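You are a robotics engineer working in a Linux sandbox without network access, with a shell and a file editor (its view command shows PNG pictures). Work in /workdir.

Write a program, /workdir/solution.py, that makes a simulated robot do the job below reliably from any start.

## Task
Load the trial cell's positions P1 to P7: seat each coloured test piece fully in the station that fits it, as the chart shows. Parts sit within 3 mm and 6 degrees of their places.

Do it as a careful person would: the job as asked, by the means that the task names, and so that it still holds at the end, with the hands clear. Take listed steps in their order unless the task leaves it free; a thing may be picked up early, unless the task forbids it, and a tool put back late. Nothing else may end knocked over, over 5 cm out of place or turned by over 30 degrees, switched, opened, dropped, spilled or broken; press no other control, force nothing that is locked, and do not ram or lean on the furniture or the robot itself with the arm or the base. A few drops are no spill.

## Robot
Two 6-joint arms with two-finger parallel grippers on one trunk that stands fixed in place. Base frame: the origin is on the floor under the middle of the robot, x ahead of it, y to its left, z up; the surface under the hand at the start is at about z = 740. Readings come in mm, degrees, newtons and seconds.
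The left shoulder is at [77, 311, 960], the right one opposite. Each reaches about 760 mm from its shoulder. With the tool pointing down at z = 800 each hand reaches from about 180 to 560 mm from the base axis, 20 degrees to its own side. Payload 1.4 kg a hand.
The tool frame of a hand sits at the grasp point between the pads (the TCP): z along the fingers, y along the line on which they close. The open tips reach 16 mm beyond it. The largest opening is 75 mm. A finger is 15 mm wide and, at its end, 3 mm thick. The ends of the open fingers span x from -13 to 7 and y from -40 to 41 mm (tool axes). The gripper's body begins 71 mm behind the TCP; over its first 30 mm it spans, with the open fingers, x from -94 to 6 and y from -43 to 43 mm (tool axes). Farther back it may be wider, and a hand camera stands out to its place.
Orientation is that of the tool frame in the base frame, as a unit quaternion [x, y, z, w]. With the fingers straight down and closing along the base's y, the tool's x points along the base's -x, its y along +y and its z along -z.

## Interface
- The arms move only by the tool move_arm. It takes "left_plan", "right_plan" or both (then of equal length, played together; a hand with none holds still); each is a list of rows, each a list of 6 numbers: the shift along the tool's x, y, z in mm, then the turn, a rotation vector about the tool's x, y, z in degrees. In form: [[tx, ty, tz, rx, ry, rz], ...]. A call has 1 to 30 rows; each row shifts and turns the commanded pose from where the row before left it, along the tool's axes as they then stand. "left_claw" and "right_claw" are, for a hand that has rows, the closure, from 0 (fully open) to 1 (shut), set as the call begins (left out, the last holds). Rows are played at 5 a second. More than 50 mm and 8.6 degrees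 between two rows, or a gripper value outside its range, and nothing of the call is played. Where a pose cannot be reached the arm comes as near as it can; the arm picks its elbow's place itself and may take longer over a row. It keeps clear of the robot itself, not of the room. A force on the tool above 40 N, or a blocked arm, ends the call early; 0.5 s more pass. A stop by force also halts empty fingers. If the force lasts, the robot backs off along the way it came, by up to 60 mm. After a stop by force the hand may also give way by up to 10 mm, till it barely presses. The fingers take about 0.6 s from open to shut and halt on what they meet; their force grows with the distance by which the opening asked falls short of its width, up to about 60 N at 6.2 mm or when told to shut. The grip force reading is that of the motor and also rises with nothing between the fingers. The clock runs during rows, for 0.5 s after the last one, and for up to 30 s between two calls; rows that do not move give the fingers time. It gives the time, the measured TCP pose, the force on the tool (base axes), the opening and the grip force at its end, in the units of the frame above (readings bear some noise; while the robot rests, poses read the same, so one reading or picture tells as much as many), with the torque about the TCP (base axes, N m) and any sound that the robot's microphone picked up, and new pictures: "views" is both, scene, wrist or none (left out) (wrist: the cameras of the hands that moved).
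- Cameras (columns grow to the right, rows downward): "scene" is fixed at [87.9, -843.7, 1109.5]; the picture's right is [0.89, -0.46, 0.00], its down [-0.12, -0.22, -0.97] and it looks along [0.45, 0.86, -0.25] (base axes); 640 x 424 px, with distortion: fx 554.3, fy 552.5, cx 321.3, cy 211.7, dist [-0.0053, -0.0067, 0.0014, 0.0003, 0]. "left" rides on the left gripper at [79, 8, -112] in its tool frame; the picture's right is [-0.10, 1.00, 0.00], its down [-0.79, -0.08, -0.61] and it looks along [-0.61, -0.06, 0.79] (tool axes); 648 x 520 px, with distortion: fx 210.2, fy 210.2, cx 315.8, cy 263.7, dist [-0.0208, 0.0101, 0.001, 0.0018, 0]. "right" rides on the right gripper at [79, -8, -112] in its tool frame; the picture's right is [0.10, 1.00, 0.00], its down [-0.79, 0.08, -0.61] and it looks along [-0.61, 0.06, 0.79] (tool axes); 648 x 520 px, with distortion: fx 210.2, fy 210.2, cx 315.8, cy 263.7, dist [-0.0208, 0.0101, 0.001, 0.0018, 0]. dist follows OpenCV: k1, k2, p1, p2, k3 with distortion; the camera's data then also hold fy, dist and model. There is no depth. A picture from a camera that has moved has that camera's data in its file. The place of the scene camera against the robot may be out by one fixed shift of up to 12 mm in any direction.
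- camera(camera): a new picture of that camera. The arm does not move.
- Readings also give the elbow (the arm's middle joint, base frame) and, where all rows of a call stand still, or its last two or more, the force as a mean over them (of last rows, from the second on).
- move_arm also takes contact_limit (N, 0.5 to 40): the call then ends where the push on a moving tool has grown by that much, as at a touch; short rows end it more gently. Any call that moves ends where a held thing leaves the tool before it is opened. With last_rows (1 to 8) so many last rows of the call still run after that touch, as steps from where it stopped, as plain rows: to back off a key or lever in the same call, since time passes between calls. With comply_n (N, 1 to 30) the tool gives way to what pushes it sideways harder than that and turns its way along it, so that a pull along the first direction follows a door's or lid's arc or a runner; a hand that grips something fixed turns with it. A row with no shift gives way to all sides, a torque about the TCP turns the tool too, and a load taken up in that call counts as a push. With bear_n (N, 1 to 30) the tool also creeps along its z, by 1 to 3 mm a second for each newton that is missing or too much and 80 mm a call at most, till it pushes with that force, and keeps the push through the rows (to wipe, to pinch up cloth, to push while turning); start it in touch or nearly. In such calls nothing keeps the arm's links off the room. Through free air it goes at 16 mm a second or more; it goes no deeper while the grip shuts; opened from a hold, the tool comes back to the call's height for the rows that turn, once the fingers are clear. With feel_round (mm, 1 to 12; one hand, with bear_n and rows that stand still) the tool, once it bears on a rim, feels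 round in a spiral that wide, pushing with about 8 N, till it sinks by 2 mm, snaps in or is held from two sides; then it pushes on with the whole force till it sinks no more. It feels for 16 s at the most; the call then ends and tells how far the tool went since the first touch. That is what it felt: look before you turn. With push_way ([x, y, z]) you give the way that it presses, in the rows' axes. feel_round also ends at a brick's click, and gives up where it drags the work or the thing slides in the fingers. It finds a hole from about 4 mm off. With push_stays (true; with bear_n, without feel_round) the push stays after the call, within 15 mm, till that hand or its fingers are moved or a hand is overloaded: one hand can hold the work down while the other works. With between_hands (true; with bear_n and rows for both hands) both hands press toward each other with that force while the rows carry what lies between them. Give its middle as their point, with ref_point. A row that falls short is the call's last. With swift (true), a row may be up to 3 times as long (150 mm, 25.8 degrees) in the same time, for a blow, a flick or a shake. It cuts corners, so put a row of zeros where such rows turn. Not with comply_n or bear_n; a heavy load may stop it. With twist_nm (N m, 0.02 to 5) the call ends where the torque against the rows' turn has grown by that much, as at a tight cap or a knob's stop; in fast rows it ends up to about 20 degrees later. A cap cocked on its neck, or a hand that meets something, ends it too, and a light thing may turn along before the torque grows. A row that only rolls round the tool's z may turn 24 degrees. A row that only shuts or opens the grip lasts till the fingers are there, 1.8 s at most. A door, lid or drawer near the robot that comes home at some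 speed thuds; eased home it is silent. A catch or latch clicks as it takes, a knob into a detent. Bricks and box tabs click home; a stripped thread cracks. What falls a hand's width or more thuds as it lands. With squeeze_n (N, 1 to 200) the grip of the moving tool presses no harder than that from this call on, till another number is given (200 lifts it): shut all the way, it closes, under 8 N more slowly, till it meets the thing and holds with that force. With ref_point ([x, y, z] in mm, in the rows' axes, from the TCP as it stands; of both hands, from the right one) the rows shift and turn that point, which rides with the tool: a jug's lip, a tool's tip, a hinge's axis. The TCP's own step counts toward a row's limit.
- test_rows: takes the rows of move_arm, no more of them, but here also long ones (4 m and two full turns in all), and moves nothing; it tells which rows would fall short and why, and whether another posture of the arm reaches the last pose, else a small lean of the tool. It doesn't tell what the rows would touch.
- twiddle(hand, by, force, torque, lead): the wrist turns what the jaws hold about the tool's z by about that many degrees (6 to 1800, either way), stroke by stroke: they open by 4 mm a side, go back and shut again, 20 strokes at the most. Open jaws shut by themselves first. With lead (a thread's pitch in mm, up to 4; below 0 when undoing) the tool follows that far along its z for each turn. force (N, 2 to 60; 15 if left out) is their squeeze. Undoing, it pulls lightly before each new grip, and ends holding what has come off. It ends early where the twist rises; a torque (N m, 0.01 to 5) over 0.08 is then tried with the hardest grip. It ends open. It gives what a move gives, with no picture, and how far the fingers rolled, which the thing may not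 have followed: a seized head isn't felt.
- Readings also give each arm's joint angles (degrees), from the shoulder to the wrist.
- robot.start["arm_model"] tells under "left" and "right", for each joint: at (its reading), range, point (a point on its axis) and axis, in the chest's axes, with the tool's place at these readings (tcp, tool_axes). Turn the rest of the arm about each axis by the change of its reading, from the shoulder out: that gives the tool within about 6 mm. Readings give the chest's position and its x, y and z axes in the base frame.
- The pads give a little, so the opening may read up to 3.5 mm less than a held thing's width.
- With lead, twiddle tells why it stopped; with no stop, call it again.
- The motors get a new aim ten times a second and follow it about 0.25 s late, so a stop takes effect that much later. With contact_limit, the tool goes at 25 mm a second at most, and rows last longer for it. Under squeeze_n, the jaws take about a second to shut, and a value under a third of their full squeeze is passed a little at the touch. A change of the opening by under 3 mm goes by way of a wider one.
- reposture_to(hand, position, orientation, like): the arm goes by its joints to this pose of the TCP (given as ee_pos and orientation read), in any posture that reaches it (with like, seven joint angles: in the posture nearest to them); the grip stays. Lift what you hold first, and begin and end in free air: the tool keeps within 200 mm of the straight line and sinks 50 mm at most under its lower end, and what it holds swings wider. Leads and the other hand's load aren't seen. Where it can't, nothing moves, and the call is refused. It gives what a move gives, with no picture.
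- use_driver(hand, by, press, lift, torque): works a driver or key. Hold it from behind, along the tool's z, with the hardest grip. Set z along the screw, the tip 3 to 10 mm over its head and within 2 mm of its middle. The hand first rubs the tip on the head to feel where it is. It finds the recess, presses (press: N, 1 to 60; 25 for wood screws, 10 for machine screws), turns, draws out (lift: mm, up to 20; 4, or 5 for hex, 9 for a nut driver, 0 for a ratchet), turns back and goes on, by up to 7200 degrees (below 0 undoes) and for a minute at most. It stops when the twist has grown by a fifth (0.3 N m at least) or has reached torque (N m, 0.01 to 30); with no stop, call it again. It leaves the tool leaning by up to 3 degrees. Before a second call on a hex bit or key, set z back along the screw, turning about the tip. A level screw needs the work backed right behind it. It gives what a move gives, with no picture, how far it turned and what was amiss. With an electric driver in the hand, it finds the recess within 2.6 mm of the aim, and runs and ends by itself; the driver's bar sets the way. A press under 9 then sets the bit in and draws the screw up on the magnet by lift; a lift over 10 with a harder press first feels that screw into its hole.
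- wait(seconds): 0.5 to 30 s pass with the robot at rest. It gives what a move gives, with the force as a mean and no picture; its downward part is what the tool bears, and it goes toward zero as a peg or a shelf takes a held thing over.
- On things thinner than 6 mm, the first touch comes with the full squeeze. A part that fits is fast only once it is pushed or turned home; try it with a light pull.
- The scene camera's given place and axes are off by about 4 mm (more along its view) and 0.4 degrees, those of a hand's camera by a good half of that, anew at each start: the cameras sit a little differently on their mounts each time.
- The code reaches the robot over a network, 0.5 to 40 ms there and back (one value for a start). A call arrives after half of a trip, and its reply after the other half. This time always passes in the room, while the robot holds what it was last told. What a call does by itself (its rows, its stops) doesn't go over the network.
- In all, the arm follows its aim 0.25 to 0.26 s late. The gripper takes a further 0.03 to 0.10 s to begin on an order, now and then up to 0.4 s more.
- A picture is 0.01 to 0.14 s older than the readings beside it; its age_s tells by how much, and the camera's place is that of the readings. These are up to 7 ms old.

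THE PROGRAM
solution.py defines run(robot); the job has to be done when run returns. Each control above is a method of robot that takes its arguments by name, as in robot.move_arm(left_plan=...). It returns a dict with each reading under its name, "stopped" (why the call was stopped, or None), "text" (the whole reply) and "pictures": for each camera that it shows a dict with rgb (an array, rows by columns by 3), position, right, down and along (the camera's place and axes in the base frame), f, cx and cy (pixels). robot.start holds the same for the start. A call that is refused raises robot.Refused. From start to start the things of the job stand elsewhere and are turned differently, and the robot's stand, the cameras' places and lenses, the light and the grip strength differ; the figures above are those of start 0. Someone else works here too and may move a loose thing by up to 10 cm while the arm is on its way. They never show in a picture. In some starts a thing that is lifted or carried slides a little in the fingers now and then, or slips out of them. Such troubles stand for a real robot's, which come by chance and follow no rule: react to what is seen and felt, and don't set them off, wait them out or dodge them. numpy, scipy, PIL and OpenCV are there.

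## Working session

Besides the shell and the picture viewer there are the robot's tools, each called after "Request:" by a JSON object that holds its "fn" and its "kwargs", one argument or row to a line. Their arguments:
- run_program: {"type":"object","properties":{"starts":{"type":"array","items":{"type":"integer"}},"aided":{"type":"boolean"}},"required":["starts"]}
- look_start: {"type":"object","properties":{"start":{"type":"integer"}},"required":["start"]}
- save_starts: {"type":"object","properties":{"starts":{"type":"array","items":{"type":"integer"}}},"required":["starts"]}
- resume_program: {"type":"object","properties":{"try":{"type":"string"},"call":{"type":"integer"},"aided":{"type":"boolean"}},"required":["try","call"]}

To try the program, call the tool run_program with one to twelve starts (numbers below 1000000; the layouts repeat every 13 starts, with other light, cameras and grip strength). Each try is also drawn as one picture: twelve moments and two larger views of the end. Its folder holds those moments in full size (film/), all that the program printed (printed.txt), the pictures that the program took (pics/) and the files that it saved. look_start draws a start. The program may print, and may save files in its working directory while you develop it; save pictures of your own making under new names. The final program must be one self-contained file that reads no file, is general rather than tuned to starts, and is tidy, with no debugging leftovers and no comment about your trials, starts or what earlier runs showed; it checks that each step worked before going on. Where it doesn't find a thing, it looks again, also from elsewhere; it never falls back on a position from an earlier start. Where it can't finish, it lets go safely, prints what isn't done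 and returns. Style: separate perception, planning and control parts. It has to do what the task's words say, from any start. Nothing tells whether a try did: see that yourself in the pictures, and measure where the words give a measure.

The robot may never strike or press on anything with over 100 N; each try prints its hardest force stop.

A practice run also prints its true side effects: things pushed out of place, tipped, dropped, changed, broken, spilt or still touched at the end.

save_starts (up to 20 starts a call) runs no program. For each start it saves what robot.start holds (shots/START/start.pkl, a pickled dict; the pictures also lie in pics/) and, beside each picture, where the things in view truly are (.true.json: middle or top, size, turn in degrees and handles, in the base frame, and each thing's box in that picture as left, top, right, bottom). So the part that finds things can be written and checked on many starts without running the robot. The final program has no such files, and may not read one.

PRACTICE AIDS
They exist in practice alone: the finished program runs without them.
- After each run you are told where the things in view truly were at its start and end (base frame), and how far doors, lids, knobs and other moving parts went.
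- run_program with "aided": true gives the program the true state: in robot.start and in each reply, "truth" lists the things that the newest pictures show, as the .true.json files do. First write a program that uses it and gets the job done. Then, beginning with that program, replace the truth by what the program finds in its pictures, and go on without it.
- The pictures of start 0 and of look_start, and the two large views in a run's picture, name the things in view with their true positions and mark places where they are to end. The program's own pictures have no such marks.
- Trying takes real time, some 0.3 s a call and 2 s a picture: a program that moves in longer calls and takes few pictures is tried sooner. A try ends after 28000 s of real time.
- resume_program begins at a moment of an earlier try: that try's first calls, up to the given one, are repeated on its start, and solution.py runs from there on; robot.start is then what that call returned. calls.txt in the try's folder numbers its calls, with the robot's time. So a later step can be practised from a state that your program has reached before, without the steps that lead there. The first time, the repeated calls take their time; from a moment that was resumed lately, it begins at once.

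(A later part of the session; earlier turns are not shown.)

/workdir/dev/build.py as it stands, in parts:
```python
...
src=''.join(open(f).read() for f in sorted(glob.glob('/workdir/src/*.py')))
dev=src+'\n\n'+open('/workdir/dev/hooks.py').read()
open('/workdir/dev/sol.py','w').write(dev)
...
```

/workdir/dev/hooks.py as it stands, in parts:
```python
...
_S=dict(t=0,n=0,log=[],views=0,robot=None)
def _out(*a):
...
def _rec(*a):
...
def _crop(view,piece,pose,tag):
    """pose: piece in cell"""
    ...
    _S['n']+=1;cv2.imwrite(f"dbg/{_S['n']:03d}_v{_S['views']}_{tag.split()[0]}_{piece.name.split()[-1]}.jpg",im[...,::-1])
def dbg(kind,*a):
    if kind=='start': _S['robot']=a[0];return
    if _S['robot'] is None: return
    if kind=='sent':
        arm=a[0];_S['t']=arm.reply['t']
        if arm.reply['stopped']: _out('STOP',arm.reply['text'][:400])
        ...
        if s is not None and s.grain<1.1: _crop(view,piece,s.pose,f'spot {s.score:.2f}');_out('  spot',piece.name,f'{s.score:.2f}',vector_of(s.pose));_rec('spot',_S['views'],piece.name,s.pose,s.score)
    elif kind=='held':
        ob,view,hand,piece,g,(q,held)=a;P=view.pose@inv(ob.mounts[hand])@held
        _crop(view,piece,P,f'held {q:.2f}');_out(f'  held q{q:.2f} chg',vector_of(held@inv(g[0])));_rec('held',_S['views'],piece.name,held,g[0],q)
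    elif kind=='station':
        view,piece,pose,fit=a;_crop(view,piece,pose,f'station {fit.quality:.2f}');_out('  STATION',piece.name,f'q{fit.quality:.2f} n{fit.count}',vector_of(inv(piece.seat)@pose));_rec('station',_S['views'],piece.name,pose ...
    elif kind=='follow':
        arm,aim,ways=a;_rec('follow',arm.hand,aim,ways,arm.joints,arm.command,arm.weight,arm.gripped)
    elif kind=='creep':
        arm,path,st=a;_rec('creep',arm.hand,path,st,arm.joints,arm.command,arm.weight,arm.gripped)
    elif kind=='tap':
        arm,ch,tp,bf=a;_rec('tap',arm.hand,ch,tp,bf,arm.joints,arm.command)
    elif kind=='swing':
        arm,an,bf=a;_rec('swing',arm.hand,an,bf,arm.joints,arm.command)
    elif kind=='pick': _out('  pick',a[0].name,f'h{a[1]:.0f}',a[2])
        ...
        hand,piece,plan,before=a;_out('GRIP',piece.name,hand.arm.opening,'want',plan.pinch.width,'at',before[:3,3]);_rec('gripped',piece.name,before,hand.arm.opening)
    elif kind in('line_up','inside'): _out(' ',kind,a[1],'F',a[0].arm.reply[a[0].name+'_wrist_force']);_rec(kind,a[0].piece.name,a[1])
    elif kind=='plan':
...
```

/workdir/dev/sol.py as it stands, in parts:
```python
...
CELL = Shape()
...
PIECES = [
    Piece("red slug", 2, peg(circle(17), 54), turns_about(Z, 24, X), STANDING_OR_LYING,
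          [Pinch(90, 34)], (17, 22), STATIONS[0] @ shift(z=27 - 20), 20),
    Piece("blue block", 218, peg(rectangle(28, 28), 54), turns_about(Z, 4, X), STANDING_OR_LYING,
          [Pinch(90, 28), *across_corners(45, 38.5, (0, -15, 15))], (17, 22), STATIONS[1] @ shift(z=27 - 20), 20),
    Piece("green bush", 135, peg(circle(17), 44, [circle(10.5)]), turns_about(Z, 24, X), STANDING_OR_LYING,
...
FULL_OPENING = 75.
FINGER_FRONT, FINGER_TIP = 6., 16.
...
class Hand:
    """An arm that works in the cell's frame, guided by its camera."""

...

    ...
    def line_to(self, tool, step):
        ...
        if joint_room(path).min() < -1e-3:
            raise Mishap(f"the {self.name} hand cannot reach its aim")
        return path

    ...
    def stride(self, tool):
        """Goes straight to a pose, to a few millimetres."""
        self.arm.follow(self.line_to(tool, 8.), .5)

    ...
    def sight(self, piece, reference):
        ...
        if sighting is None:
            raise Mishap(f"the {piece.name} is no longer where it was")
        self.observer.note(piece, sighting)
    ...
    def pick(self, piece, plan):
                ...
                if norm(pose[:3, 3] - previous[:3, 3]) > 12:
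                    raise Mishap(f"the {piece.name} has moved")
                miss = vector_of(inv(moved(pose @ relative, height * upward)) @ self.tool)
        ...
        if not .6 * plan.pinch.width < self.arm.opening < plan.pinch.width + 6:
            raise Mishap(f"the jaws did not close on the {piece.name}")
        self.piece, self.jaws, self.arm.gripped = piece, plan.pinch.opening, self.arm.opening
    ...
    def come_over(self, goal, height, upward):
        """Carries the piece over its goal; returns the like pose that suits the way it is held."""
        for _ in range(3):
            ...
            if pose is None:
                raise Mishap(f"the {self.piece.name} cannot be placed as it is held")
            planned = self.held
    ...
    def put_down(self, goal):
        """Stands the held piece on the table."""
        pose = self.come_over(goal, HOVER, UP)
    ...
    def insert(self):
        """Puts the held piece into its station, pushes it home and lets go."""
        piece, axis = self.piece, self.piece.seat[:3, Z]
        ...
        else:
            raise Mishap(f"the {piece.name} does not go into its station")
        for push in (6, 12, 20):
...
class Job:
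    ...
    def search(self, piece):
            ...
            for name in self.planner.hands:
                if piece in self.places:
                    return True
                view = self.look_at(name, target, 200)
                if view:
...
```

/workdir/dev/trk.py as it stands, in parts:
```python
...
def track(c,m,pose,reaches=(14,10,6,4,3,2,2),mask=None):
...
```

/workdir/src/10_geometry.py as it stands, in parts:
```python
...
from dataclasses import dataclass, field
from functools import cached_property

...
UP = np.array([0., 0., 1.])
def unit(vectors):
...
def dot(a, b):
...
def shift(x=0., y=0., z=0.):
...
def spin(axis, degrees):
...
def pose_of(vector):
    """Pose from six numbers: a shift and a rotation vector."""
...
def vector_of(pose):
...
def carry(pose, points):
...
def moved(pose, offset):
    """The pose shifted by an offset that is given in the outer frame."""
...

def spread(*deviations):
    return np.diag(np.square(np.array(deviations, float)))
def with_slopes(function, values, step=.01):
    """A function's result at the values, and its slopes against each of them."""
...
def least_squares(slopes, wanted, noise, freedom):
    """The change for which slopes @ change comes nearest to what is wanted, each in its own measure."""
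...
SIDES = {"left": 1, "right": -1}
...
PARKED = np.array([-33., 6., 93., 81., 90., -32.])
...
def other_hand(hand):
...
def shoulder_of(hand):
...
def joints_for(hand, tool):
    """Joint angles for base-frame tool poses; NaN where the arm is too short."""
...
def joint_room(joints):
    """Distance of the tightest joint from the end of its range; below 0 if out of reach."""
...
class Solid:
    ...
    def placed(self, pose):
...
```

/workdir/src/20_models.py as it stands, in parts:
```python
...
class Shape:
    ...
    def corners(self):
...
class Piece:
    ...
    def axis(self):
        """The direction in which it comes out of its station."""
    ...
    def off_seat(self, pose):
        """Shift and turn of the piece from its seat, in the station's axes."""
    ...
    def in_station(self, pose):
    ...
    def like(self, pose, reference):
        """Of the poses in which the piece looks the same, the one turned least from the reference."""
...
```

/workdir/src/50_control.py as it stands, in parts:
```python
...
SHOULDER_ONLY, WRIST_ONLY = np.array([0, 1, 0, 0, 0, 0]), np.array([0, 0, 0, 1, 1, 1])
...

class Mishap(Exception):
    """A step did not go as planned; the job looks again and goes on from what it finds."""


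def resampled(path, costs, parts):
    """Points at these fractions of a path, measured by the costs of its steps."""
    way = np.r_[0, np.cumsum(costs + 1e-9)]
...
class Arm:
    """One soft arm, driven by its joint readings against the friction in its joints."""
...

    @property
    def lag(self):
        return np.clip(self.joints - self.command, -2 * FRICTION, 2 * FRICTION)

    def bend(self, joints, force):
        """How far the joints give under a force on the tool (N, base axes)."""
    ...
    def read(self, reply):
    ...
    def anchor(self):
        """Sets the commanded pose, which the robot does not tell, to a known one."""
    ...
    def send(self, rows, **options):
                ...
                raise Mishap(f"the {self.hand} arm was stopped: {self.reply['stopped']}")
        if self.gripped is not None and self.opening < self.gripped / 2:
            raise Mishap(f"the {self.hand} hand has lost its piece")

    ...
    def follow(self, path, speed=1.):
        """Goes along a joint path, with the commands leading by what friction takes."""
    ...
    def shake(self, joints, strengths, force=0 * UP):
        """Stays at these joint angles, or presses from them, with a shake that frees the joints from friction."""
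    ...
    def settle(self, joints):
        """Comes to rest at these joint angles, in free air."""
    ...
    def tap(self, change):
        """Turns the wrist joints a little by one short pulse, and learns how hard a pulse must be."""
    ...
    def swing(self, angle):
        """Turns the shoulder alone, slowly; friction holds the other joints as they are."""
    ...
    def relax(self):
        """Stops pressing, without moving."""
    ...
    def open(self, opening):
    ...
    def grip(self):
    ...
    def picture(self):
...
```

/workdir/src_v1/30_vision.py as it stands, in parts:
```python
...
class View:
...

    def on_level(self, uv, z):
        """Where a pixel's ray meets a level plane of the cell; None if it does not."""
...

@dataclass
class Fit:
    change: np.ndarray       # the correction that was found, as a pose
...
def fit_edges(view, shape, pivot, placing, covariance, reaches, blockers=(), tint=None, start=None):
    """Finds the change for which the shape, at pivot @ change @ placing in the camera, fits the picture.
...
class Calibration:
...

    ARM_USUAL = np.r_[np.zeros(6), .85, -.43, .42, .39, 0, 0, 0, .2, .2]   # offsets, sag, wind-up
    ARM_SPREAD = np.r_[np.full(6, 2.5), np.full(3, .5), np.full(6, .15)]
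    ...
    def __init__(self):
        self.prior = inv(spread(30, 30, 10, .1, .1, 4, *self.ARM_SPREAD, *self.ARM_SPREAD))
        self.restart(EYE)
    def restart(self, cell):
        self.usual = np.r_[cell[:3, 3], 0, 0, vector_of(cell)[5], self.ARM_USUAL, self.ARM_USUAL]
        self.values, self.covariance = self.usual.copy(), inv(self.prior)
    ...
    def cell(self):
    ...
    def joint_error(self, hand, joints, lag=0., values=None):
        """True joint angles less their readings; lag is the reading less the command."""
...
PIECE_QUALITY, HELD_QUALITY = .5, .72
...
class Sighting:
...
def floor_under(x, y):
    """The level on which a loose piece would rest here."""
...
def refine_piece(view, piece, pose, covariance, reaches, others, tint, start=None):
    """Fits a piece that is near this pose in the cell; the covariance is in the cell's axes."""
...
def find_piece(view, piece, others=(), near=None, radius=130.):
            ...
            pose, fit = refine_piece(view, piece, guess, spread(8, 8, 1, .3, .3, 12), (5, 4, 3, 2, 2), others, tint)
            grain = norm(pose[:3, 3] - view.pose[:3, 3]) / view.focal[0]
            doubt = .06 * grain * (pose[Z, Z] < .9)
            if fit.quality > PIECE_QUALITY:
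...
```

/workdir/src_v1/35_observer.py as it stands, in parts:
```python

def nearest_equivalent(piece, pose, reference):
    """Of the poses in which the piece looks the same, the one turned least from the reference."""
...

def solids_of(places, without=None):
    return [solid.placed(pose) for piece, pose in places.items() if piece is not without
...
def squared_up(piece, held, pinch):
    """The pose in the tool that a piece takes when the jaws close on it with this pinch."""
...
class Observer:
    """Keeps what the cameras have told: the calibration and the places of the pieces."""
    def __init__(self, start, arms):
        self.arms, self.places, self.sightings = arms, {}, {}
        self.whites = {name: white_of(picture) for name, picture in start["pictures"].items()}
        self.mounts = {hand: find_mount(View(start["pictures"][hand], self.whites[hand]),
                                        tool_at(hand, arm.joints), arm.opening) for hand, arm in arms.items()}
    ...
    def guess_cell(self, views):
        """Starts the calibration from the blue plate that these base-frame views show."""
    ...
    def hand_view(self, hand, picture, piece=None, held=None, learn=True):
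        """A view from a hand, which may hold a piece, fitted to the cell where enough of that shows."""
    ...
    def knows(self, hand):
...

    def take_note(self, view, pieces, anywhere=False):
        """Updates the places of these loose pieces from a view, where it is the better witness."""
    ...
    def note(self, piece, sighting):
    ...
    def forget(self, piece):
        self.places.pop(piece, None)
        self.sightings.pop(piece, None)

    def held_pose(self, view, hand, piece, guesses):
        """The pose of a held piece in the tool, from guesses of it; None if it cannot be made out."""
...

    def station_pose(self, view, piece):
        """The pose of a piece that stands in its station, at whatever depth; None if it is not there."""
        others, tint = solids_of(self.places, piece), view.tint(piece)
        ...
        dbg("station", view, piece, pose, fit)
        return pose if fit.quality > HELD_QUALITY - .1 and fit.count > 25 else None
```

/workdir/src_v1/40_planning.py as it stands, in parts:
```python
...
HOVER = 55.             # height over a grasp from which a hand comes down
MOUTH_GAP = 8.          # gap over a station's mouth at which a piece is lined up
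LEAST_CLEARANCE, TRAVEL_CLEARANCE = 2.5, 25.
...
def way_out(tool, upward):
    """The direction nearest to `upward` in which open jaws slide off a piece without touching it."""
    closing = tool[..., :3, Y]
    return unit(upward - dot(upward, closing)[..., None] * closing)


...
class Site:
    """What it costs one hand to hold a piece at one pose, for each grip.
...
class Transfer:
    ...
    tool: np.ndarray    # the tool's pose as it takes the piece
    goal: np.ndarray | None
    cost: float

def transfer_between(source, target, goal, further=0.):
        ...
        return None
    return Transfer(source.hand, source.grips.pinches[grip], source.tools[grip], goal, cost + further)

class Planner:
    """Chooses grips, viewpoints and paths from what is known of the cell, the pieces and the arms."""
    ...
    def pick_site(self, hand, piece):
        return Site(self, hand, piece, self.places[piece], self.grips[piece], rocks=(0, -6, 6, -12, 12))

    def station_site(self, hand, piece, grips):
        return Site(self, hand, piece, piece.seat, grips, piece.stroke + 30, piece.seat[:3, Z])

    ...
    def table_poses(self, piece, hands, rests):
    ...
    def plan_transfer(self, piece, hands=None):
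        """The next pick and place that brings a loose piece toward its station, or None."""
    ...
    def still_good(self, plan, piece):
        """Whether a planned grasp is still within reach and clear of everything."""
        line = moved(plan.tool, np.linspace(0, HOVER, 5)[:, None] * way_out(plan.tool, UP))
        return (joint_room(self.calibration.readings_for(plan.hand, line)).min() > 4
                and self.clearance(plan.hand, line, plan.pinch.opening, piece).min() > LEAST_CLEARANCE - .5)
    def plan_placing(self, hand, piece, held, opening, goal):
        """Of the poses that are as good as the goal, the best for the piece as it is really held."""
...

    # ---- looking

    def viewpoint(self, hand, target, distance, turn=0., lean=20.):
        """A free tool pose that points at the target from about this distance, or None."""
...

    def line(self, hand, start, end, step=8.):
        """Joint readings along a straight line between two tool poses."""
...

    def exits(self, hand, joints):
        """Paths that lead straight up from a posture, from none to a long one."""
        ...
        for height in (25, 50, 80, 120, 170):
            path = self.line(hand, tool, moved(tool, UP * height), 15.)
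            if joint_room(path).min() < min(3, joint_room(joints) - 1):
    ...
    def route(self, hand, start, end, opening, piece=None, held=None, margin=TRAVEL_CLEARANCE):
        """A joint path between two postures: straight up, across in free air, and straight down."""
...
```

```bash
cd /workdir; python3 - <<'E'
p='src/30_vision.py';s=open(p).read()
s=s.replace("ARM_USUAL = np.r_[np.zeros(6), .85, -.43, .42, .39, 0, 0, 0, .2, .2]","ARM_USUAL = np.r_[np.zeros(6), .55, .25, .45, .39, 0, 0, 0, .2, .2]")
s=s.replace("spread(30, 30, 10, .1, .1, 4,","spread(30, 30, 10, .25, .35, 4,")
s=s.replace("np.r_[cell[:3, 3], 0, 0, vector_of(cell)[5], self.ARM_USUAL, self.ARM_USUAL]","np.r_[cell[:3, 3], vector_of(spin(Y, .6) @ cell)[3:], self.ARM_USUAL, self.ARM_USUAL]")
open(p,'w').write(s)

p='src/35_observer.py';s=open(p).read()
a=s.index("def nearest_equivalent");b=s.index("def solids_of")
s=s[:a]+s[b:]
a=s.index("    def take_note(")
s=s[:a]+'''    def track(self, view, piece):
        """A close sighting of a piece that should still be where it was last seen, or None."""
        pose, fit = refine_piece(view, piece, self.places[piece], spread(3, 3, .7, .3, .3, 3), (7, 5, 3, 2, 2),
                                 solids_of(self.places, piece), view.tint(piece))
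        tracked = Sighting(pose, fit.quality * (fit.count > 25), view.grain(pose))
        dbg("track", view, piece, tracked)
        if tracked.score > HELD_QUALITY:
            return tracked
        return self.spot(view, piece) or (tracked if tracked.score > PIECE_QUALITY + .05 else None)

'''+s[a:]
a=s.index("    def held_pose(");b=s.index("    def station_pose(")
s=s[:a]+'''    def held_pose(self, view, hand, piece, grasp):
        """The pose of a held piece in the tool, and whether it has slid from this grasp."""
        mount, tint = self.mounts[hand], view.tint(piece)
        near = [solid.placed(inv(view.pose)) for solid in (*CELL.solids, *solids_of(self.places, piece))]

        def fit_with(covariance, reaches, start=None):
            fit = fit_edges(view, piece.shape, inv(mount), grasp, covariance, reaches, near, tint, start)
            return fit.quality * (fit.count > 25), fit.change

        quality, change = fit_with(spread(.5, .3, .5, .3, .4, .3), (5, 3, 2, 2))
        slid = False
        if quality < HELD_QUALITY or norm(vector_of(change) * [1, .5, 1, .3, .7, .3]) > 1.2:
            fits = [fit_with(spread(3, .4, 3, .4, 1.5, .4), (8, 6, 4, 3, 2, 2))]
            if fits[0][0] < HELD_QUALITY:
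                fits += [fit_with(spread(8, .7, 8, 1.5, 10, 2), (8, 6, 4, 3, 2, 2), (x, 0, z, 0, turn, 0))
                         for x in (-6, 0, 6) for z in (-4, 4, 12) for turn in (-20, 0, 20)]
            best = max(fits, key=lambda found: found[0] - .004 * norm(vector_of(found[1])))
            slid = best[0] > max(quality + (.08 if quality < HELD_QUALITY else -.02), PIECE_QUALITY)
            quality, change = best if slid else (quality, change)
        dbg("held", self, view, hand, piece, grasp, quality, change, slid)
        return (change @ grasp if quality > PIECE_QUALITY else grasp), slid

'''+s[b:]
open(p,'w').write(s)

p='src/30_vision.py';s=open(p).read()
s=s.replace('''    def on_level(self, uv, z):''','''    def grain(self, pose):
        """Millimetres per pixel at a thing with this pose."""
        return norm(pose[:3, 3] - self.pose[:3, 3]) / self.focal[0]

    def on_level(self, uv, z):''')
s=s.replace("grain = norm(pose[:3, 3] - view.pose[:3, 3]) / view.focal[0]\n","grain = view.grain(pose)\n")
open(p,'w').write(s)

p='src/40_planning.py';s=open(p).read()
s=s.replace('''MOUTH_GAP = 8.  ''','''MOUTH_GAP = 11. ''')
s=s.replace("piece.stroke + 30, piece.seat[:3, Z])","piece.stroke + 30, piece.axis)")
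open(p,'w').write(s)
E
cat > src/55_hand.py <<'E'


class Hand:
    """An arm that works in the cell's frame, guided by its camera."""

    def __init__(self, arm, observer, planner):
        self.name, self.arm, self.observer, self.planner = arm.hand, arm, observer, planner
        self.calibration = observer.calibration
        self.trim = np.zeros(6)     # what the last picture showed the calibration to be off by, here
        self.piece = None           # the piece in the jaws
        self.grasp = None           # its pose in the tool when it was taken or last slid
        self.held = None            # and in the last picture
        self.jaws = FULL_OPENING    # the opening with which it was taken

    @property
    def tool(self):
        return self.tool_for(self.arm.joints)

    def tool_for(self, joints):
        return self.calibration.tool(self.name, joints + self.trim, self.arm.lag)

    def readings_for(self, tool):
        joints = self.calibration.readings_for(self.name, tool) - self.trim
        if joint_room(joints).min() < -1:
            raise Mishap(f"the {self.name} hand cannot reach its aim")
        return joints

    def look(self, touching=False):
        """Takes a picture; measures in it where the hand is and how its piece sits in the jaws."""
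        view = self.observer.hand_view(self.name, self.arm.picture(), self.piece, self.held, not touching)
        seen = joints_for(self.name, self.calibration.cell @ view.pose @ inv(self.observer.mounts[self.name]))
        known = self.arm.joints + self.calibration.joint_error(self.name, self.arm.joints, self.arm.lag)
        self.trim = np.nan_to_num(seen - known)
        if self.piece is not None:
            self.held, slid = self.observer.held_pose(view, self.name, self.piece, self.grasp)
            self.grasp = self.held if slid else self.grasp
        return view

    # ---- coarse moves

    def travel_to_joints(self, joints, margin=TRAVEL_CLEARANCE):
        self.trim = np.zeros(6)
        if np.abs(joints - self.arm.joints).max() > 2:
            self.arm.follow(self.planner.route(self.name, self.arm.joints, joints, self.arm.opening, self.piece,
                                               self.held, margin))

    def travel(self, tool, margin=TRAVEL_CLEARANCE):
        self.travel_to_joints(self.calibration.readings_for(self.name, tool), margin)

    def park(self):
        self.travel_to_joints(PARKED)

    def stride(self, tool):
        """Goes straight to a pose, to a few millimetres."""
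        self.arm.follow(self.readings_for(line_between(self.tool, tool)), .5)

    def withdraw(self, distance, upward=UP):
        """Draws the hand straight back, as far as the arm allows."""
        path = self.calibration.readings_for(self.name, line_between(self.tool, moved(self.tool, distance * upward)))
        path = path[:1 + np.cumprod(joint_room(path[1:]) > 0).sum()] - self.trim
        if len(path) > 1:
            self.arm.follow(path, .5)

    # ---- fine moves. The shoulder swings a spot on the tool along an arc, and taps on the wrist shift that arc.

    def miss(self, aim, spot, joints=None):
        """Shift and turn of the tool from its aim, at a spot and in its axes; the spot's z is the way up."""
        return vector_of(inv(spot) @ self.tool_for(self.arm.joints if joints is None else joints) @ inv(aim) @ spot)

    def arc(self, aim, spot):
        """The change of shoulder and wrist that leads to the aim, and how far the shoulder alone would miss it."""
        miss, slopes = with_slopes(partial(self.miss, aim, spot), self.arm.joints)
        joints = self.arm.joints - SHOULDER_ONLY * miss[Z] / slopes[Z, 1]
        miss, slopes = with_slopes(partial(self.miss, aim, spot), joints)
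        change = least_squares(slopes, -miss, (.2, .2, .2, 2, 2, 2), (0, 30, 0, 3, 3, .7))
        return joints + change - self.arm.joints, miss - slopes[:, 1] * miss[Z] / slopes[Z, 1]

    def tap_in(self, aim, spot, slack):
        for _ in range(10):
            change, miss = self.arc(aim, spot)
            if norm(miss[:2]) < slack:
                return
            self.arm.tap(change)

    def nudge(self, aim, across, along):
        """Corrects the hand's place in free air till it is this near to its aim, across and along the way up."""
        spot = shift(*aim[:3, 3])
        for _ in range(3):
            self.tap_in(aim, spot, across)
            if abs(self.miss(aim, spot)[Z]) < along:
                return
            self.arm.swing(self.arc(aim, spot)[0][1])

    # ---- picking

    def sight(self, piece):
        """Looks at the piece that the hand is about to take; its pose."""
        last, sighting = self.observer.places[piece], self.observer.track(self.look(), piece)
        if sighting is None:
            raise Mishap(f"the {piece.name} is no longer where it was")
        sighting.pose = piece.like(sighting.pose, last)
        self.observer.note(piece, sighting)
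        if norm(sighting.pose[:3, 3] - last[:3, 3]) > 12 or norm(vector_of(inv(last) @ sighting.pose)[3:]) > 15:
            raise Mishap(f"the {piece.name} has moved")
        return sighting.pose

    def reach(self, piece, plan):
        """Comes down round a piece from the hover over it; returns the piece's pose in the tool."""
        pose = self.observer.places[piece]
        relative, upward = inv(pose) @ plan.tool, way_out(plan.tool, plan.upward)
        top = (carry(pose, piece.shape.corners) - plan.tool[:3, 3]) @ upward
        for height, across, along in ((top.max() + FINGER_TIP + 8, 2., 6.), (0, 1., 2.2)):
            self.stride(moved(pose @ relative, (height + 2) * upward))
            for _ in range(3):
                self.nudge(moved(pose @ relative, height * upward), across, along)
                pose = self.sight(piece)
                aim = moved(pose @ relative, height * upward)
                miss = self.miss(aim, shift(*aim[:3, 3]))
                dbg("pick", piece, height, miss)
                if norm(miss[:2]) < across + along / 2 + .5 and abs(miss[Z]) < along + .8:
                    break
        return inv(self.tool) @ pose

    def pick(self, piece, plan):
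        before = self.reach(piece, plan)
        self.jaws = plan.pinch.opening
        self.arm.grip()
        dbg("gripped", self, piece, plan, before)
        if not .6 * plan.pinch.width < self.arm.opening < plan.pinch.width + 6:
            raise Mishap(f"the jaws did not close on the {piece.name}")
        self.piece, self.arm.gripped, self.arm.weight = piece, self.arm.opening, piece.weight
        self.grasp = self.held = squared_up(piece, before, plan.pinch)
        self.observer.forget(piece)
        self.withdraw(HOVER, plan.upward)
        self.look()

    # ---- placing

    def come_over(self, goal, height, upward):
        """Carries the piece over its goal; returns the like pose that suits the way it is held."""
        for _ in range(3):
            pose = self.planner.plan_placing(self.name, self.piece, self.held, self.jaws, goal)
            if pose is None:
                raise Mishap(f"the {self.piece.name} cannot be placed as it is held")
            planned = self.held
            self.travel(moved(pose, height * upward) @ inv(planned))
            self.look()
            slide = vector_of(self.held @ inv(planned))
            if norm(slide[:3]) < 3 and norm(slide[3:]) < 4:
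                break
        return pose

    def line_up(self, pose, spot, slack):
        """Holds the piece a little over a pose, on the arc along which the shoulder will bring it there."""
        for _ in range(3):
            aim = pose @ inv(self.held)
            joints = self.readings_for(aim)
            slopes = with_slopes(partial(self.miss, aim, spot), joints)[1]
            joints = joints + SHOULDER_ONLY * MOUTH_GAP / slopes[Z, 1]
            if norm(self.tool_for(joints)[:3, 3] - self.tool[:3, 3]) > 8:
                self.stride(self.tool_for(joints))
            self.arm.settle(joints)
            for _ in range(4):
                self.look()
                aim = pose @ inv(self.held)
                miss, gap = self.arc(aim, spot)[1], self.miss(aim, spot)[Z]
                dbg("line_up", self, np.r_[miss[:2], gap, miss[3:]])
                if norm(miss[:2]) > 6 or norm(miss[3:]) > 2 + slack or not 3 < gap < 2 * MOUTH_GAP:
                    break
                if norm(miss[:2]) < 1.5 * slack:
                    return
                self.tap_in(aim, spot, slack)

    def lower(self, pose, spot):
        """Swings the piece down to a pose, or till it touches."""
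        aim = pose @ inv(self.held)
        for beyond in (3, 5):
            if self.miss(aim, spot)[Z] > 1.5:
                miss, slopes = with_slopes(partial(self.miss, aim, spot), self.arm.joints)
                self.arm.swing(-(miss[Z] + beyond) / slopes[Z, 1])
        dbg("lowered", self, self.miss(aim, spot))

    def press(self, pose, spot, force):
        """Pushes the piece toward a pose, shaking it; returns how far over that it ends."""
        aim, upward = pose @ inv(self.held), spot[:3, Z]
        height = max(self.miss(aim, spot)[Z] - 4, 0)
        self.arm.shake(self.readings_for(moved(aim, height * upward)), np.r_[.5, .5, np.full(8, 1.)],
                       -force * self.calibration.cell[:3, :3] @ upward)
        dbg("pressed", self, self.miss(aim, spot))
        return self.miss(aim, spot)[Z]

    def let_go(self, upward):
        self.observer.places[self.piece] = self.tool @ self.held
        self.arm.weight = 0.
        self.arm.relax()
        self.arm.open(self.jaws)
        self.piece = self.grasp = self.held = None
        self.withdraw(HOVER, way_out(self.tool, upward))

    def put_down(self, goal):
        """Stands the held piece on the table."""
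        pose = self.come_over(goal, HOVER, UP)
        spot = shift(*pose[:2, 3], floor_under(*pose[:2, 3]))
        self.line_up(pose, spot, 2.)
        self.lower(pose, spot)
        self.press(pose, spot, 1.5)
        self.let_go(UP)

    def insert(self):
        """Puts the held piece into its station, pushes it home and lets go."""
        piece = self.piece
        seat = self.come_over(None, piece.stroke + 30, piece.axis)
        foot = piece.seat @ shift(z=piece.shape.corners[:, Z].min())
        depth = (piece.stroke - 1) * piece.axis
        sight = way_across((self.tool @ self.observer.mounts[self.name])[:3, 3] - foot[:3, 3], piece.axis)
        for along, across in ((0, 0), (0, 0), (1.8, 0), (-1.8, 0), (0, 1.5), (0, -1.5), (3.4, 0), (-3.4, 0)):
            offset = along * sight + across * np.cross(piece.axis, sight)
            self.line_up(moved(seat, depth + offset), moved(foot, depth + offset), .45)
            self.lower(moved(seat, depth + offset), moved(foot, depth + offset))
            height = np.inf
            for force in (2, 3, 4, 6, 8):
                before, height = height, self.press(moved(seat, offset), moved(foot, offset), force)
                if before - height < .4 and (height < 2 or height > piece.stroke - 4):
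                    break
            self.look(touching=True)
            dbg("inside", self, self.miss(seat @ inv(self.held), foot))
            if self.miss(seat @ inv(self.held), foot)[Z] < piece.stroke / 2:
                return self.let_go(piece.axis)
            self.withdraw(piece.stroke + MOUTH_GAP - height, piece.axis)
        raise Mishap(f"the {piece.name} does not go into its station")

    def back_off(self):
        """After a mishap: draws the hand into free air, with its piece if it still has it."""
        if self.piece is not None and self.arm.has_lost:
            self.observer.hints[self.piece] = (self.tool @ self.held)[:3, 3]
            self.piece = self.grasp = self.held = self.arm.gripped = None
            self.arm.weight = 0.
        elif self.piece is None and self.arm.opening < self.jaws - 5:
            self.arm.open(self.jaws)
        if self.tool[Z, 3] < 170:
            self.withdraw(HOVER, way_out(self.tool, UP) if self.piece is None else UP)
        if not self.arm.anchored:
            self.arm.anchor()
E
python3 - <<'E'
p='/workdir/src/10_geometry.py';s=open(p).read()
s=s.replace("from functools import cached_property","from functools import cached_property, partial")
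s=s.replace('''def spread(''','''def line_between(start, end, step=8.):
    """Poses along a straight line."""
    change = vector_of(inv(start) @ end)
    count = int(max(norm(change[:3]) / step, norm(change[3:]) / 2)) + 1
    return start @ pose_of(np.arange(count + 1)[:, None] / count * change)


def way_across(way, axis):
    """The direction nearest to a way that is square to an axis."""
    return unit(way - dot(way, axis)[..., None] * axis)


def spread(''',1)
open(p,'w').write(s)
p='/workdir/src/40_planning.py';s=open(p).read()
s=s.replace('''    closing = tool[..., :3, Y]
    return unit(upward - dot(upward, closing)[..., None] * closing)
''','''    return way_across(upward, tool[..., :3, Y])
''')
a=s.index("    def line(self");b=s.index("    def exits(")
s=s[:a]+s[b:]
s=s.replace("path = self.line(hand, tool, moved(tool, UP * height), 15.)","path = self.calibration.readings_for(hand, line_between(tool, moved(tool, UP * height), 15.))")
s=s.replace('''    goal: np.ndarray | None
''','''    upward: np.ndarray  # the direction in which the piece is lifted
    goal: np.ndarray | None
''')
s=s.replace("source.tools[grip], goal, cost + further)","source.tools[grip], source.upward, goal, cost + further)")
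s=s.replace('''        return Site(self, hand, piece, self.places[piece], self.grips[piece], rocks=(0, -6, 6, -12, 12))
''','''        pose = self.places[piece]
        if piece.in_station(pose):
            return Site(self, hand, piece, pose, self.grips[piece], upward=piece.axis)
        return Site(self, hand, piece, pose, self.grips[piece], rocks=(0, -6, 6, -12, 12))
''')
s=s.replace("way_out(plan.tool, UP))\n        return (joint_room","way_out(plan.tool, plan.upward))\n        return (joint_room")
open(p,'w').write(s)
p='/workdir/src/50_control.py';s=open(p).read()
s=s.replace('''    def bend(self''','''    @property
    def has_lost(self):
        return self.gripped is not None and self.opening < self.gripped / 2

    def bend(self''')
s=s.replace('''        if self.gripped is not None and self.opening < self.gripped / 2:
            raise''','''        if self.has_lost:
            raise''')
open(p,'w').write(s)
p='/workdir/src/35_observer.py';s=open(p).read()
s=s.replace('''        self.arms, self.places, self.sightings = arms, {}, {}
''','''        self.arms, self.places, self.sightings = arms, {}, {}
        self.hints = {}     # where each piece was when it was lost from sight
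''')
s=s.replace('''        self.places.pop(piece, None)
''','''        if piece in self.places:
            self.hints[piece] = self.places.pop(piece)[:3, 3]
''')
open(p,'w').write(s)
E
cat > src/60_job.py <<'E'


# ============================================================================================= job

SEATED = 2.     # height over its seat up to which a piece counts as home


class Job:
    def __init__(self, robot):
        self.robot = robot
        arms = {hand: Arm(robot, hand) for hand in SIDES}
        self.observer = Observer(robot.start, arms)
        self.places = self.observer.places
        self.planner = Planner(self.observer.calibration, self.places)
        self.hands = {hand: Hand(arm, self.observer, self.planner) for hand, arm in arms.items()}

    def seated(self, piece):
        return piece in self.places and piece.in_station(self.places[piece]) and piece.off_seat(self.places[piece])[Z] < SEATED

    @property
    def loose(self):
        return [piece for piece in PIECES if not self.seated(piece)]

    def use(self, name):
        """Hands the work to one arm; the other one goes out of its way."""
        self.hands[other_hand(name)].park()
        return self.hands[name]

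    def scene_view(self):
        return self.observer.scene_view(self.robot.camera(camera="scene")["pictures"]["scene"])

    def look_at(self, name, target, distance, turn=0., lean=20.):
        """A view of a point from one hand, or None if the arm cannot get one."""
        tool = self.planner.viewpoint(name, target, distance, turn, lean)
        if tool is None:
            return None
        hand = self.use(name)
        hand.travel(tool, 50.)
        hand.arm.open(FULL_OPENING)
        return hand.look()

    def survey(self):
        """Finds the cell, calibrates each arm on it and notes where the pieces stand."""
        pictures = self.robot.start["pictures"]
        self.observer.guess_cell([self.observer.view(name, picture) for name, picture in pictures.items()])
        for name in SIDES:
            self.observer.hand_view(name, pictures[name])
        for name, side in SIDES.items():
            for target, turn, lean in (((110, 0, 0), 0, 35), ((-40, 150 * side, 0), 50 * side, 10),
                                       ((30, 330 * side, 0), -40 * side, 25)):
                view = self.look_at(name, target, 220, turn, lean)
                if view and self.observer.knows(name):
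                    self.observer.take_note(view, PIECES, anywhere=True)
        self.planner.hands = [name for name in SIDES if self.observer.knows(name)]
        dbg("surveyed", self)

    def views_for(self, piece):
        """Views in which a lost piece may show: where it was last, then the whole table."""
        hint = self.observer.hints.get(piece)
        places = [] if hint is None else [((*hint[:2], 0), 120, turn) for turn in (0, 45, -45)]
        places += [((x, y, 0), 200, 0) for y in (0, 250, -250, 480, -480) for x in (30, -180)]
        for count, (target, distance, turn) in enumerate(places):
            for name in self.planner.nearest_first(target):
                view = self.look_at(name, target, distance, turn)
                if view:
                    yield view
                    break
            if count == 0:
                yield self.scene_view()

    def search(self, piece):
        for view in self.views_for(piece):
            self.observer.take_note(view, [piece], anywhere=True)
            if piece not in self.places and view.registered:
                self.observer.check_station(view, piece)
            if piece in self.places:
                return
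        raise Mishap(f"the {piece.name} is nowhere to be seen")

    def approach(self, piece):
        """Brings a hand over a piece, wherever that has got to meanwhile; returns the plan for it."""
        plan = self.planner.plan_transfer(piece)
        for _ in range(6):
            if plan is None:
                raise Mishap(f"no grip reaches the {piece.name}")
            dbg("plan", self, piece, plan)
            hand, planned = self.use(plan.hand), self.places[piece]
            hand.travel(moved(plan.tool, HOVER * way_out(plan.tool, plan.upward)))
            hand.arm.open(plan.pinch.opening)
            view = hand.look()
            self.observer.take_note(view, [other for other in self.loose if other is not piece and other in self.places])
            sighting = self.observer.spot(view, piece) or self.observer.track(view, piece)
            if sighting is None:
                self.observer.forget(piece)
                raise Mishap(f"the {piece.name} is not where it was")
            self.observer.note(piece, sighting)
            change = sighting.pose @ inv(piece.like(planned, sighting.pose))
            adapted = change @ plan.tool
            if norm(adapted[:3, 3] - plan.tool[:3, 3]) < 10 and norm(vector_of(change)[3:]) < 8:
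                plan.tool = adapted
                if self.planner.still_good(plan, piece):
                    return plan
            plan = self.planner.plan_transfer(piece)
        raise Mishap(f"the {piece.name} does not stay put")

    def transfer(self, piece):
        plan = self.approach(piece)
        hand = self.hands[plan.hand]
        hand.pick(piece, plan)
        if plan.goal is None:
            hand.insert()
            self.observer.forget(piece)
            self.observer.check_station(hand.look(), piece)
        else:
            hand.put_down(plan.goal)
            self.observer.take_note(hand.look(), [piece])

    def recover(self):
        """Gets both hands free; a piece that is still held is set down on the table."""
        for hand in self.hands.values():
            for _ in range(4):
                try:
                    hand.back_off()
                    if hand.piece is not None:
                        hand.put_down(self.planner.plan_rest(hand.name, hand.piece, hand.held, hand.jaws))
                    break
                except (Mishap, self.robot.Refused) as mishap:
                    dbg("MISHAP in recovery", mishap)
                    print(mishap)

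    def load(self, piece):
        for _ in range(6):
            try:
                if piece not in self.places:
                    self.search(piece)
                if self.seated(piece):
                    return
                self.transfer(piece)
            except (Mishap, self.robot.Refused) as mishap:
                dbg("MISHAP", mishap)
                print(mishap)
                self.recover()

    def run(self):
        self.survey()
        for piece in PIECES:
            self.load(piece)
        for hand in self.hands.values():
            hand.park()
        print("Not seated:", [piece.name for piece in self.loose])


def run(robot):
    dbg("start", robot)
    Job(robot).run()
E
python3 - <<'E'
p='/workdir/src/40_planning.py';s=open(p).read()
s=s.replace('''    # ---- looking
''','''    def plan_rest(self, hand, piece, held, opening):
        """A pose on the table in which a held piece can be set down."""
        poses = (self.plan_placing(hand, piece, held, opening, goal) for rest in piece.rests
                 for goal in self.table_poses(piece, (hand,), [rest]))
        pose = next((pose for pose in poses if pose is not None), None)
        if pose is None:
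            raise Mishap(f"there is no place to set the {piece.name} down")
        return pose

    # ---- looking

    def nearest_first(self, target):
        """The hands, by their distance from a point of the cell."""
        point = carry(self.calibration.cell, np.array([target], float))[0]
        return sorted(self.hands, key=lambda hand: norm(point - shoulder_of(hand)))
''')
s=s.replace('''@dataclass
class Grips:''','''class Mishap(Exception):
    """A step cannot be done or did not go as planned; the job looks again and goes on from what it finds."""


@dataclass
class Grips:''')
open(p,'w').write(s)
p='/workdir/src/50_control.py';s=open(p).read()
a=s.index("class Mishap");b=s.index("def resampled")
s=s[:a]+s[b:]
open(p,'w').write(s)
p='/workdir/src/35_observer.py';s=open(p).read()
s=s.replace('''    def station_pose(self, view, piece):
        """The pose of a piece that stands in its station, at whatever depth; None if it is not there."""''','''    def check_station(self, view, piece):
        """Looks whether a piece stands in its station, at whatever depth, and notes it if so."""''')
s=s.replace('''        return pose if fit.quality > HELD_QUALITY - .1 and fit.count > 25 else None
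''','''        if fit.quality > HELD_QUALITY - .1 and fit.count > 25 and piece.in_station(pose):
            self.note(piece, Sighting(pose, fit.quality, view.grain(pose)))
''')
open(p,'w').write(s)

p='/workdir/dev/hooks.py';s=open(p).read()
a=s.index("    elif kind=='held':");b=s.index("    elif kind=='station':")
s=s[:a]+'''    elif kind=='track':
        view,piece,s=a;_crop(view,piece,s.pose,f'track {s.score:.2f}');_out('  track',piece.name,f'{s.score:.2f}',vector_of(s.pose),_truth(piece));_rec('track',_S['views'],piece.name,s.pose,s.score)
    elif kind=='held':
        ob,view,hand,piece,g,q,change,slid=a;held=change@g;P=view.pose@inv(ob.mounts[hand])@held
        _crop(view,piece,P,f'held {q:.2f}');_out(f'  held q{q:.2f} chg',vector_of(change),'SLID' if slid else '',P[:3,3],_truth(piece));_rec('held',_S['views'],piece.name,held,g,q,slid,_S.get('truth'))
'''+s[b:]
a=s.index("    elif kind=='creep':");b=s.index("    elif kind=='tap':")
s=s[:a]+'''    elif kind=='shake':
        arm,q,st,f=a;_rec('shake',arm.hand,q,st,f,arm.joints,arm.command,arm.weight,arm.droop.copy())
'''+s[b:]
s=s.replace("_rec('swing',arm.hand,an,bf,arm.joints,arm.command)","_rec('swing',arm.hand,an,bf,arm.joints,arm.command,arm.weight)")
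s=s.replace("kind in('line_up','inside')","kind in('line_up','inside','lowered','pressed')")
s=s.replace("vector_of(inv(piece.seat)@pose));","vector_of(inv(piece.seat)@pose),_truth(piece));")
s=s.replace('''def dbg(kind,*a):
    if kind=='start': _S['robot']=a[0];return
''','''def _truth(piece):
    for t in _S.get('truth') or []:
        if t['name'].split()[-1]==piece.name.split()[-1]: return f"T{t['centre']} y{t['yaw']} t{t['tilt']}"
    return ''
def dbg(kind,*a):
    if kind=='start':
        r=_S['robot']=a[0]
        if 'truth' in r.start:
            cam=r.camera
            def camera(**k):
                rep=cam(**k);_S['truth']=rep.get('truth');return rep
            try: r.camera=camera
            except Exception as e: _out('nohook',e)
        return
''')
open(p,'w').write(s)
E
cd /workdir; python3 dev/build.py dev; python3 -m pyflakes solution.py 2>&1 | head; python3 -c "import sys;sys.path.insert(0,'dev');import sol"; grep -n "nearest_equivalent\|STICKING\|SLIDING\|creep\|station_pose" src/*.py; ls dev
```

```text
python3.13: No module named pyflakes
__pycache__
a10.py
a13.py
an1.py
an2.py
an3.py
ba.py
ba1.py
ba2.py
ba3.py
bp.py
build.py
cal.py
cal2.py
cam.py
col.py
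exp1.py
exp2.py
explore.py
findfix.py
fing.py
fix.pkl
gr.py
grid.py
hooks.py
kin.py
kin0.py
lay.py
look.py
pc.py
poses.pkl
poses1.pkl
poses2.pkl
poses3.pkl
rec.py
sh.py
sheet.py
sol.py
solution_backup.py
stiff.py
t1.py
t1_0.pkl
t1_17.pkl
t2.py
t3.py
t4.py
trk.py
z.py
```

Request:
{"fn": "run_program", "kwargs": {
  "starts": [5,7],
  "aided": true
}}

```text
start 5: the program ran to its end; ended at 798 s after 557 calls; force stops 0; side effects: none; picture: runs/014_start5/film.png
truly, at the start (base frame, mm): round slug middle [652.0, 311.0, 767.0], turned -98.0 degrees; square block middle [520.0, -314.0, 767.0], turned -32.0 degrees; hollow bush middle [426.0, -277.0, 762.0], turned -148.0 degrees; hexagon plug middle [481.0, 404.0, 768.0], turned 7.0 degrees; short shaft middle [458.0, 327.0, 755.0], turned 96.0 degrees; flat key middle [547.0, 436.0, 764.0], turned 105.0 degrees; two-hole link middle [507.0, -455.0, 751.0], turned -72.0 degrees
truly, at the end (base frame, mm): round slug middle [513.0, 165.0, 787.0], turned -117.0 degrees; square block middle [608.0, 110.0, 837.0], turned -61.0 degrees; hollow bush middle [512.0, 55.0, 798.0], turned -108.0 degrees; hexagon plug middle [594.0, 0.0, 851.0], turned -32.0 degrees; short shaft middle [512.0, -55.0, 787.0], turned 110.0 degrees; flat key middle [608.0, -101.0, 823.0], turned 90.0 degrees; two-hole link middle [512.0, -166.0, 791.0], turned 50.0 degrees
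the blue block is no longer where it was
Not seated: ['white link']

start 7: the program ran to its end; ended at 552 s after 339 calls; force stops 0; side effects: none; picture: runs/014_start7/film.png
truly, at the start (base frame, mm): round slug middle [486.0, 353.0, 767.0], turned -164.0 degrees; square block middle [511.0, -392.0, 767.0], turned -53.0 degrees; hollow bush middle [666.0, -398.0, 762.0], turned 66.0 degrees; hexagon plug middle [532.0, 205.0, 768.0], turned -66.0 degrees; short shaft middle [397.0, 275.0, 755.0], turned 128.0 degrees; flat key middle [651.0, 186.0, 764.0], turned -93.0 degrees; two-hole link middle [400.0, -211.0, 751.0], turned -152.0 degrees
truly, at the end (base frame, mm): round slug middle [512.0, 65.0, 787.0], turned 167.0 degrees; square block middle [608.0, 10.0, 837.0], turned 30.0 degrees; hollow bush middle [512.0, -45.0, 798.0], turned 106.0 degrees; hexagon plug middle [594.0, -100.0, 851.0], turned -90.0 degrees; short shaft middle [512.0, -156.0, 787.0], turned 110.0 degrees; flat key middle [608.0, -201.0, 823.0], turned 90.0 degrees; two-hole link middle [512.0, -265.0, 791.0], turned -130.0 degrees
Not seated: []
```

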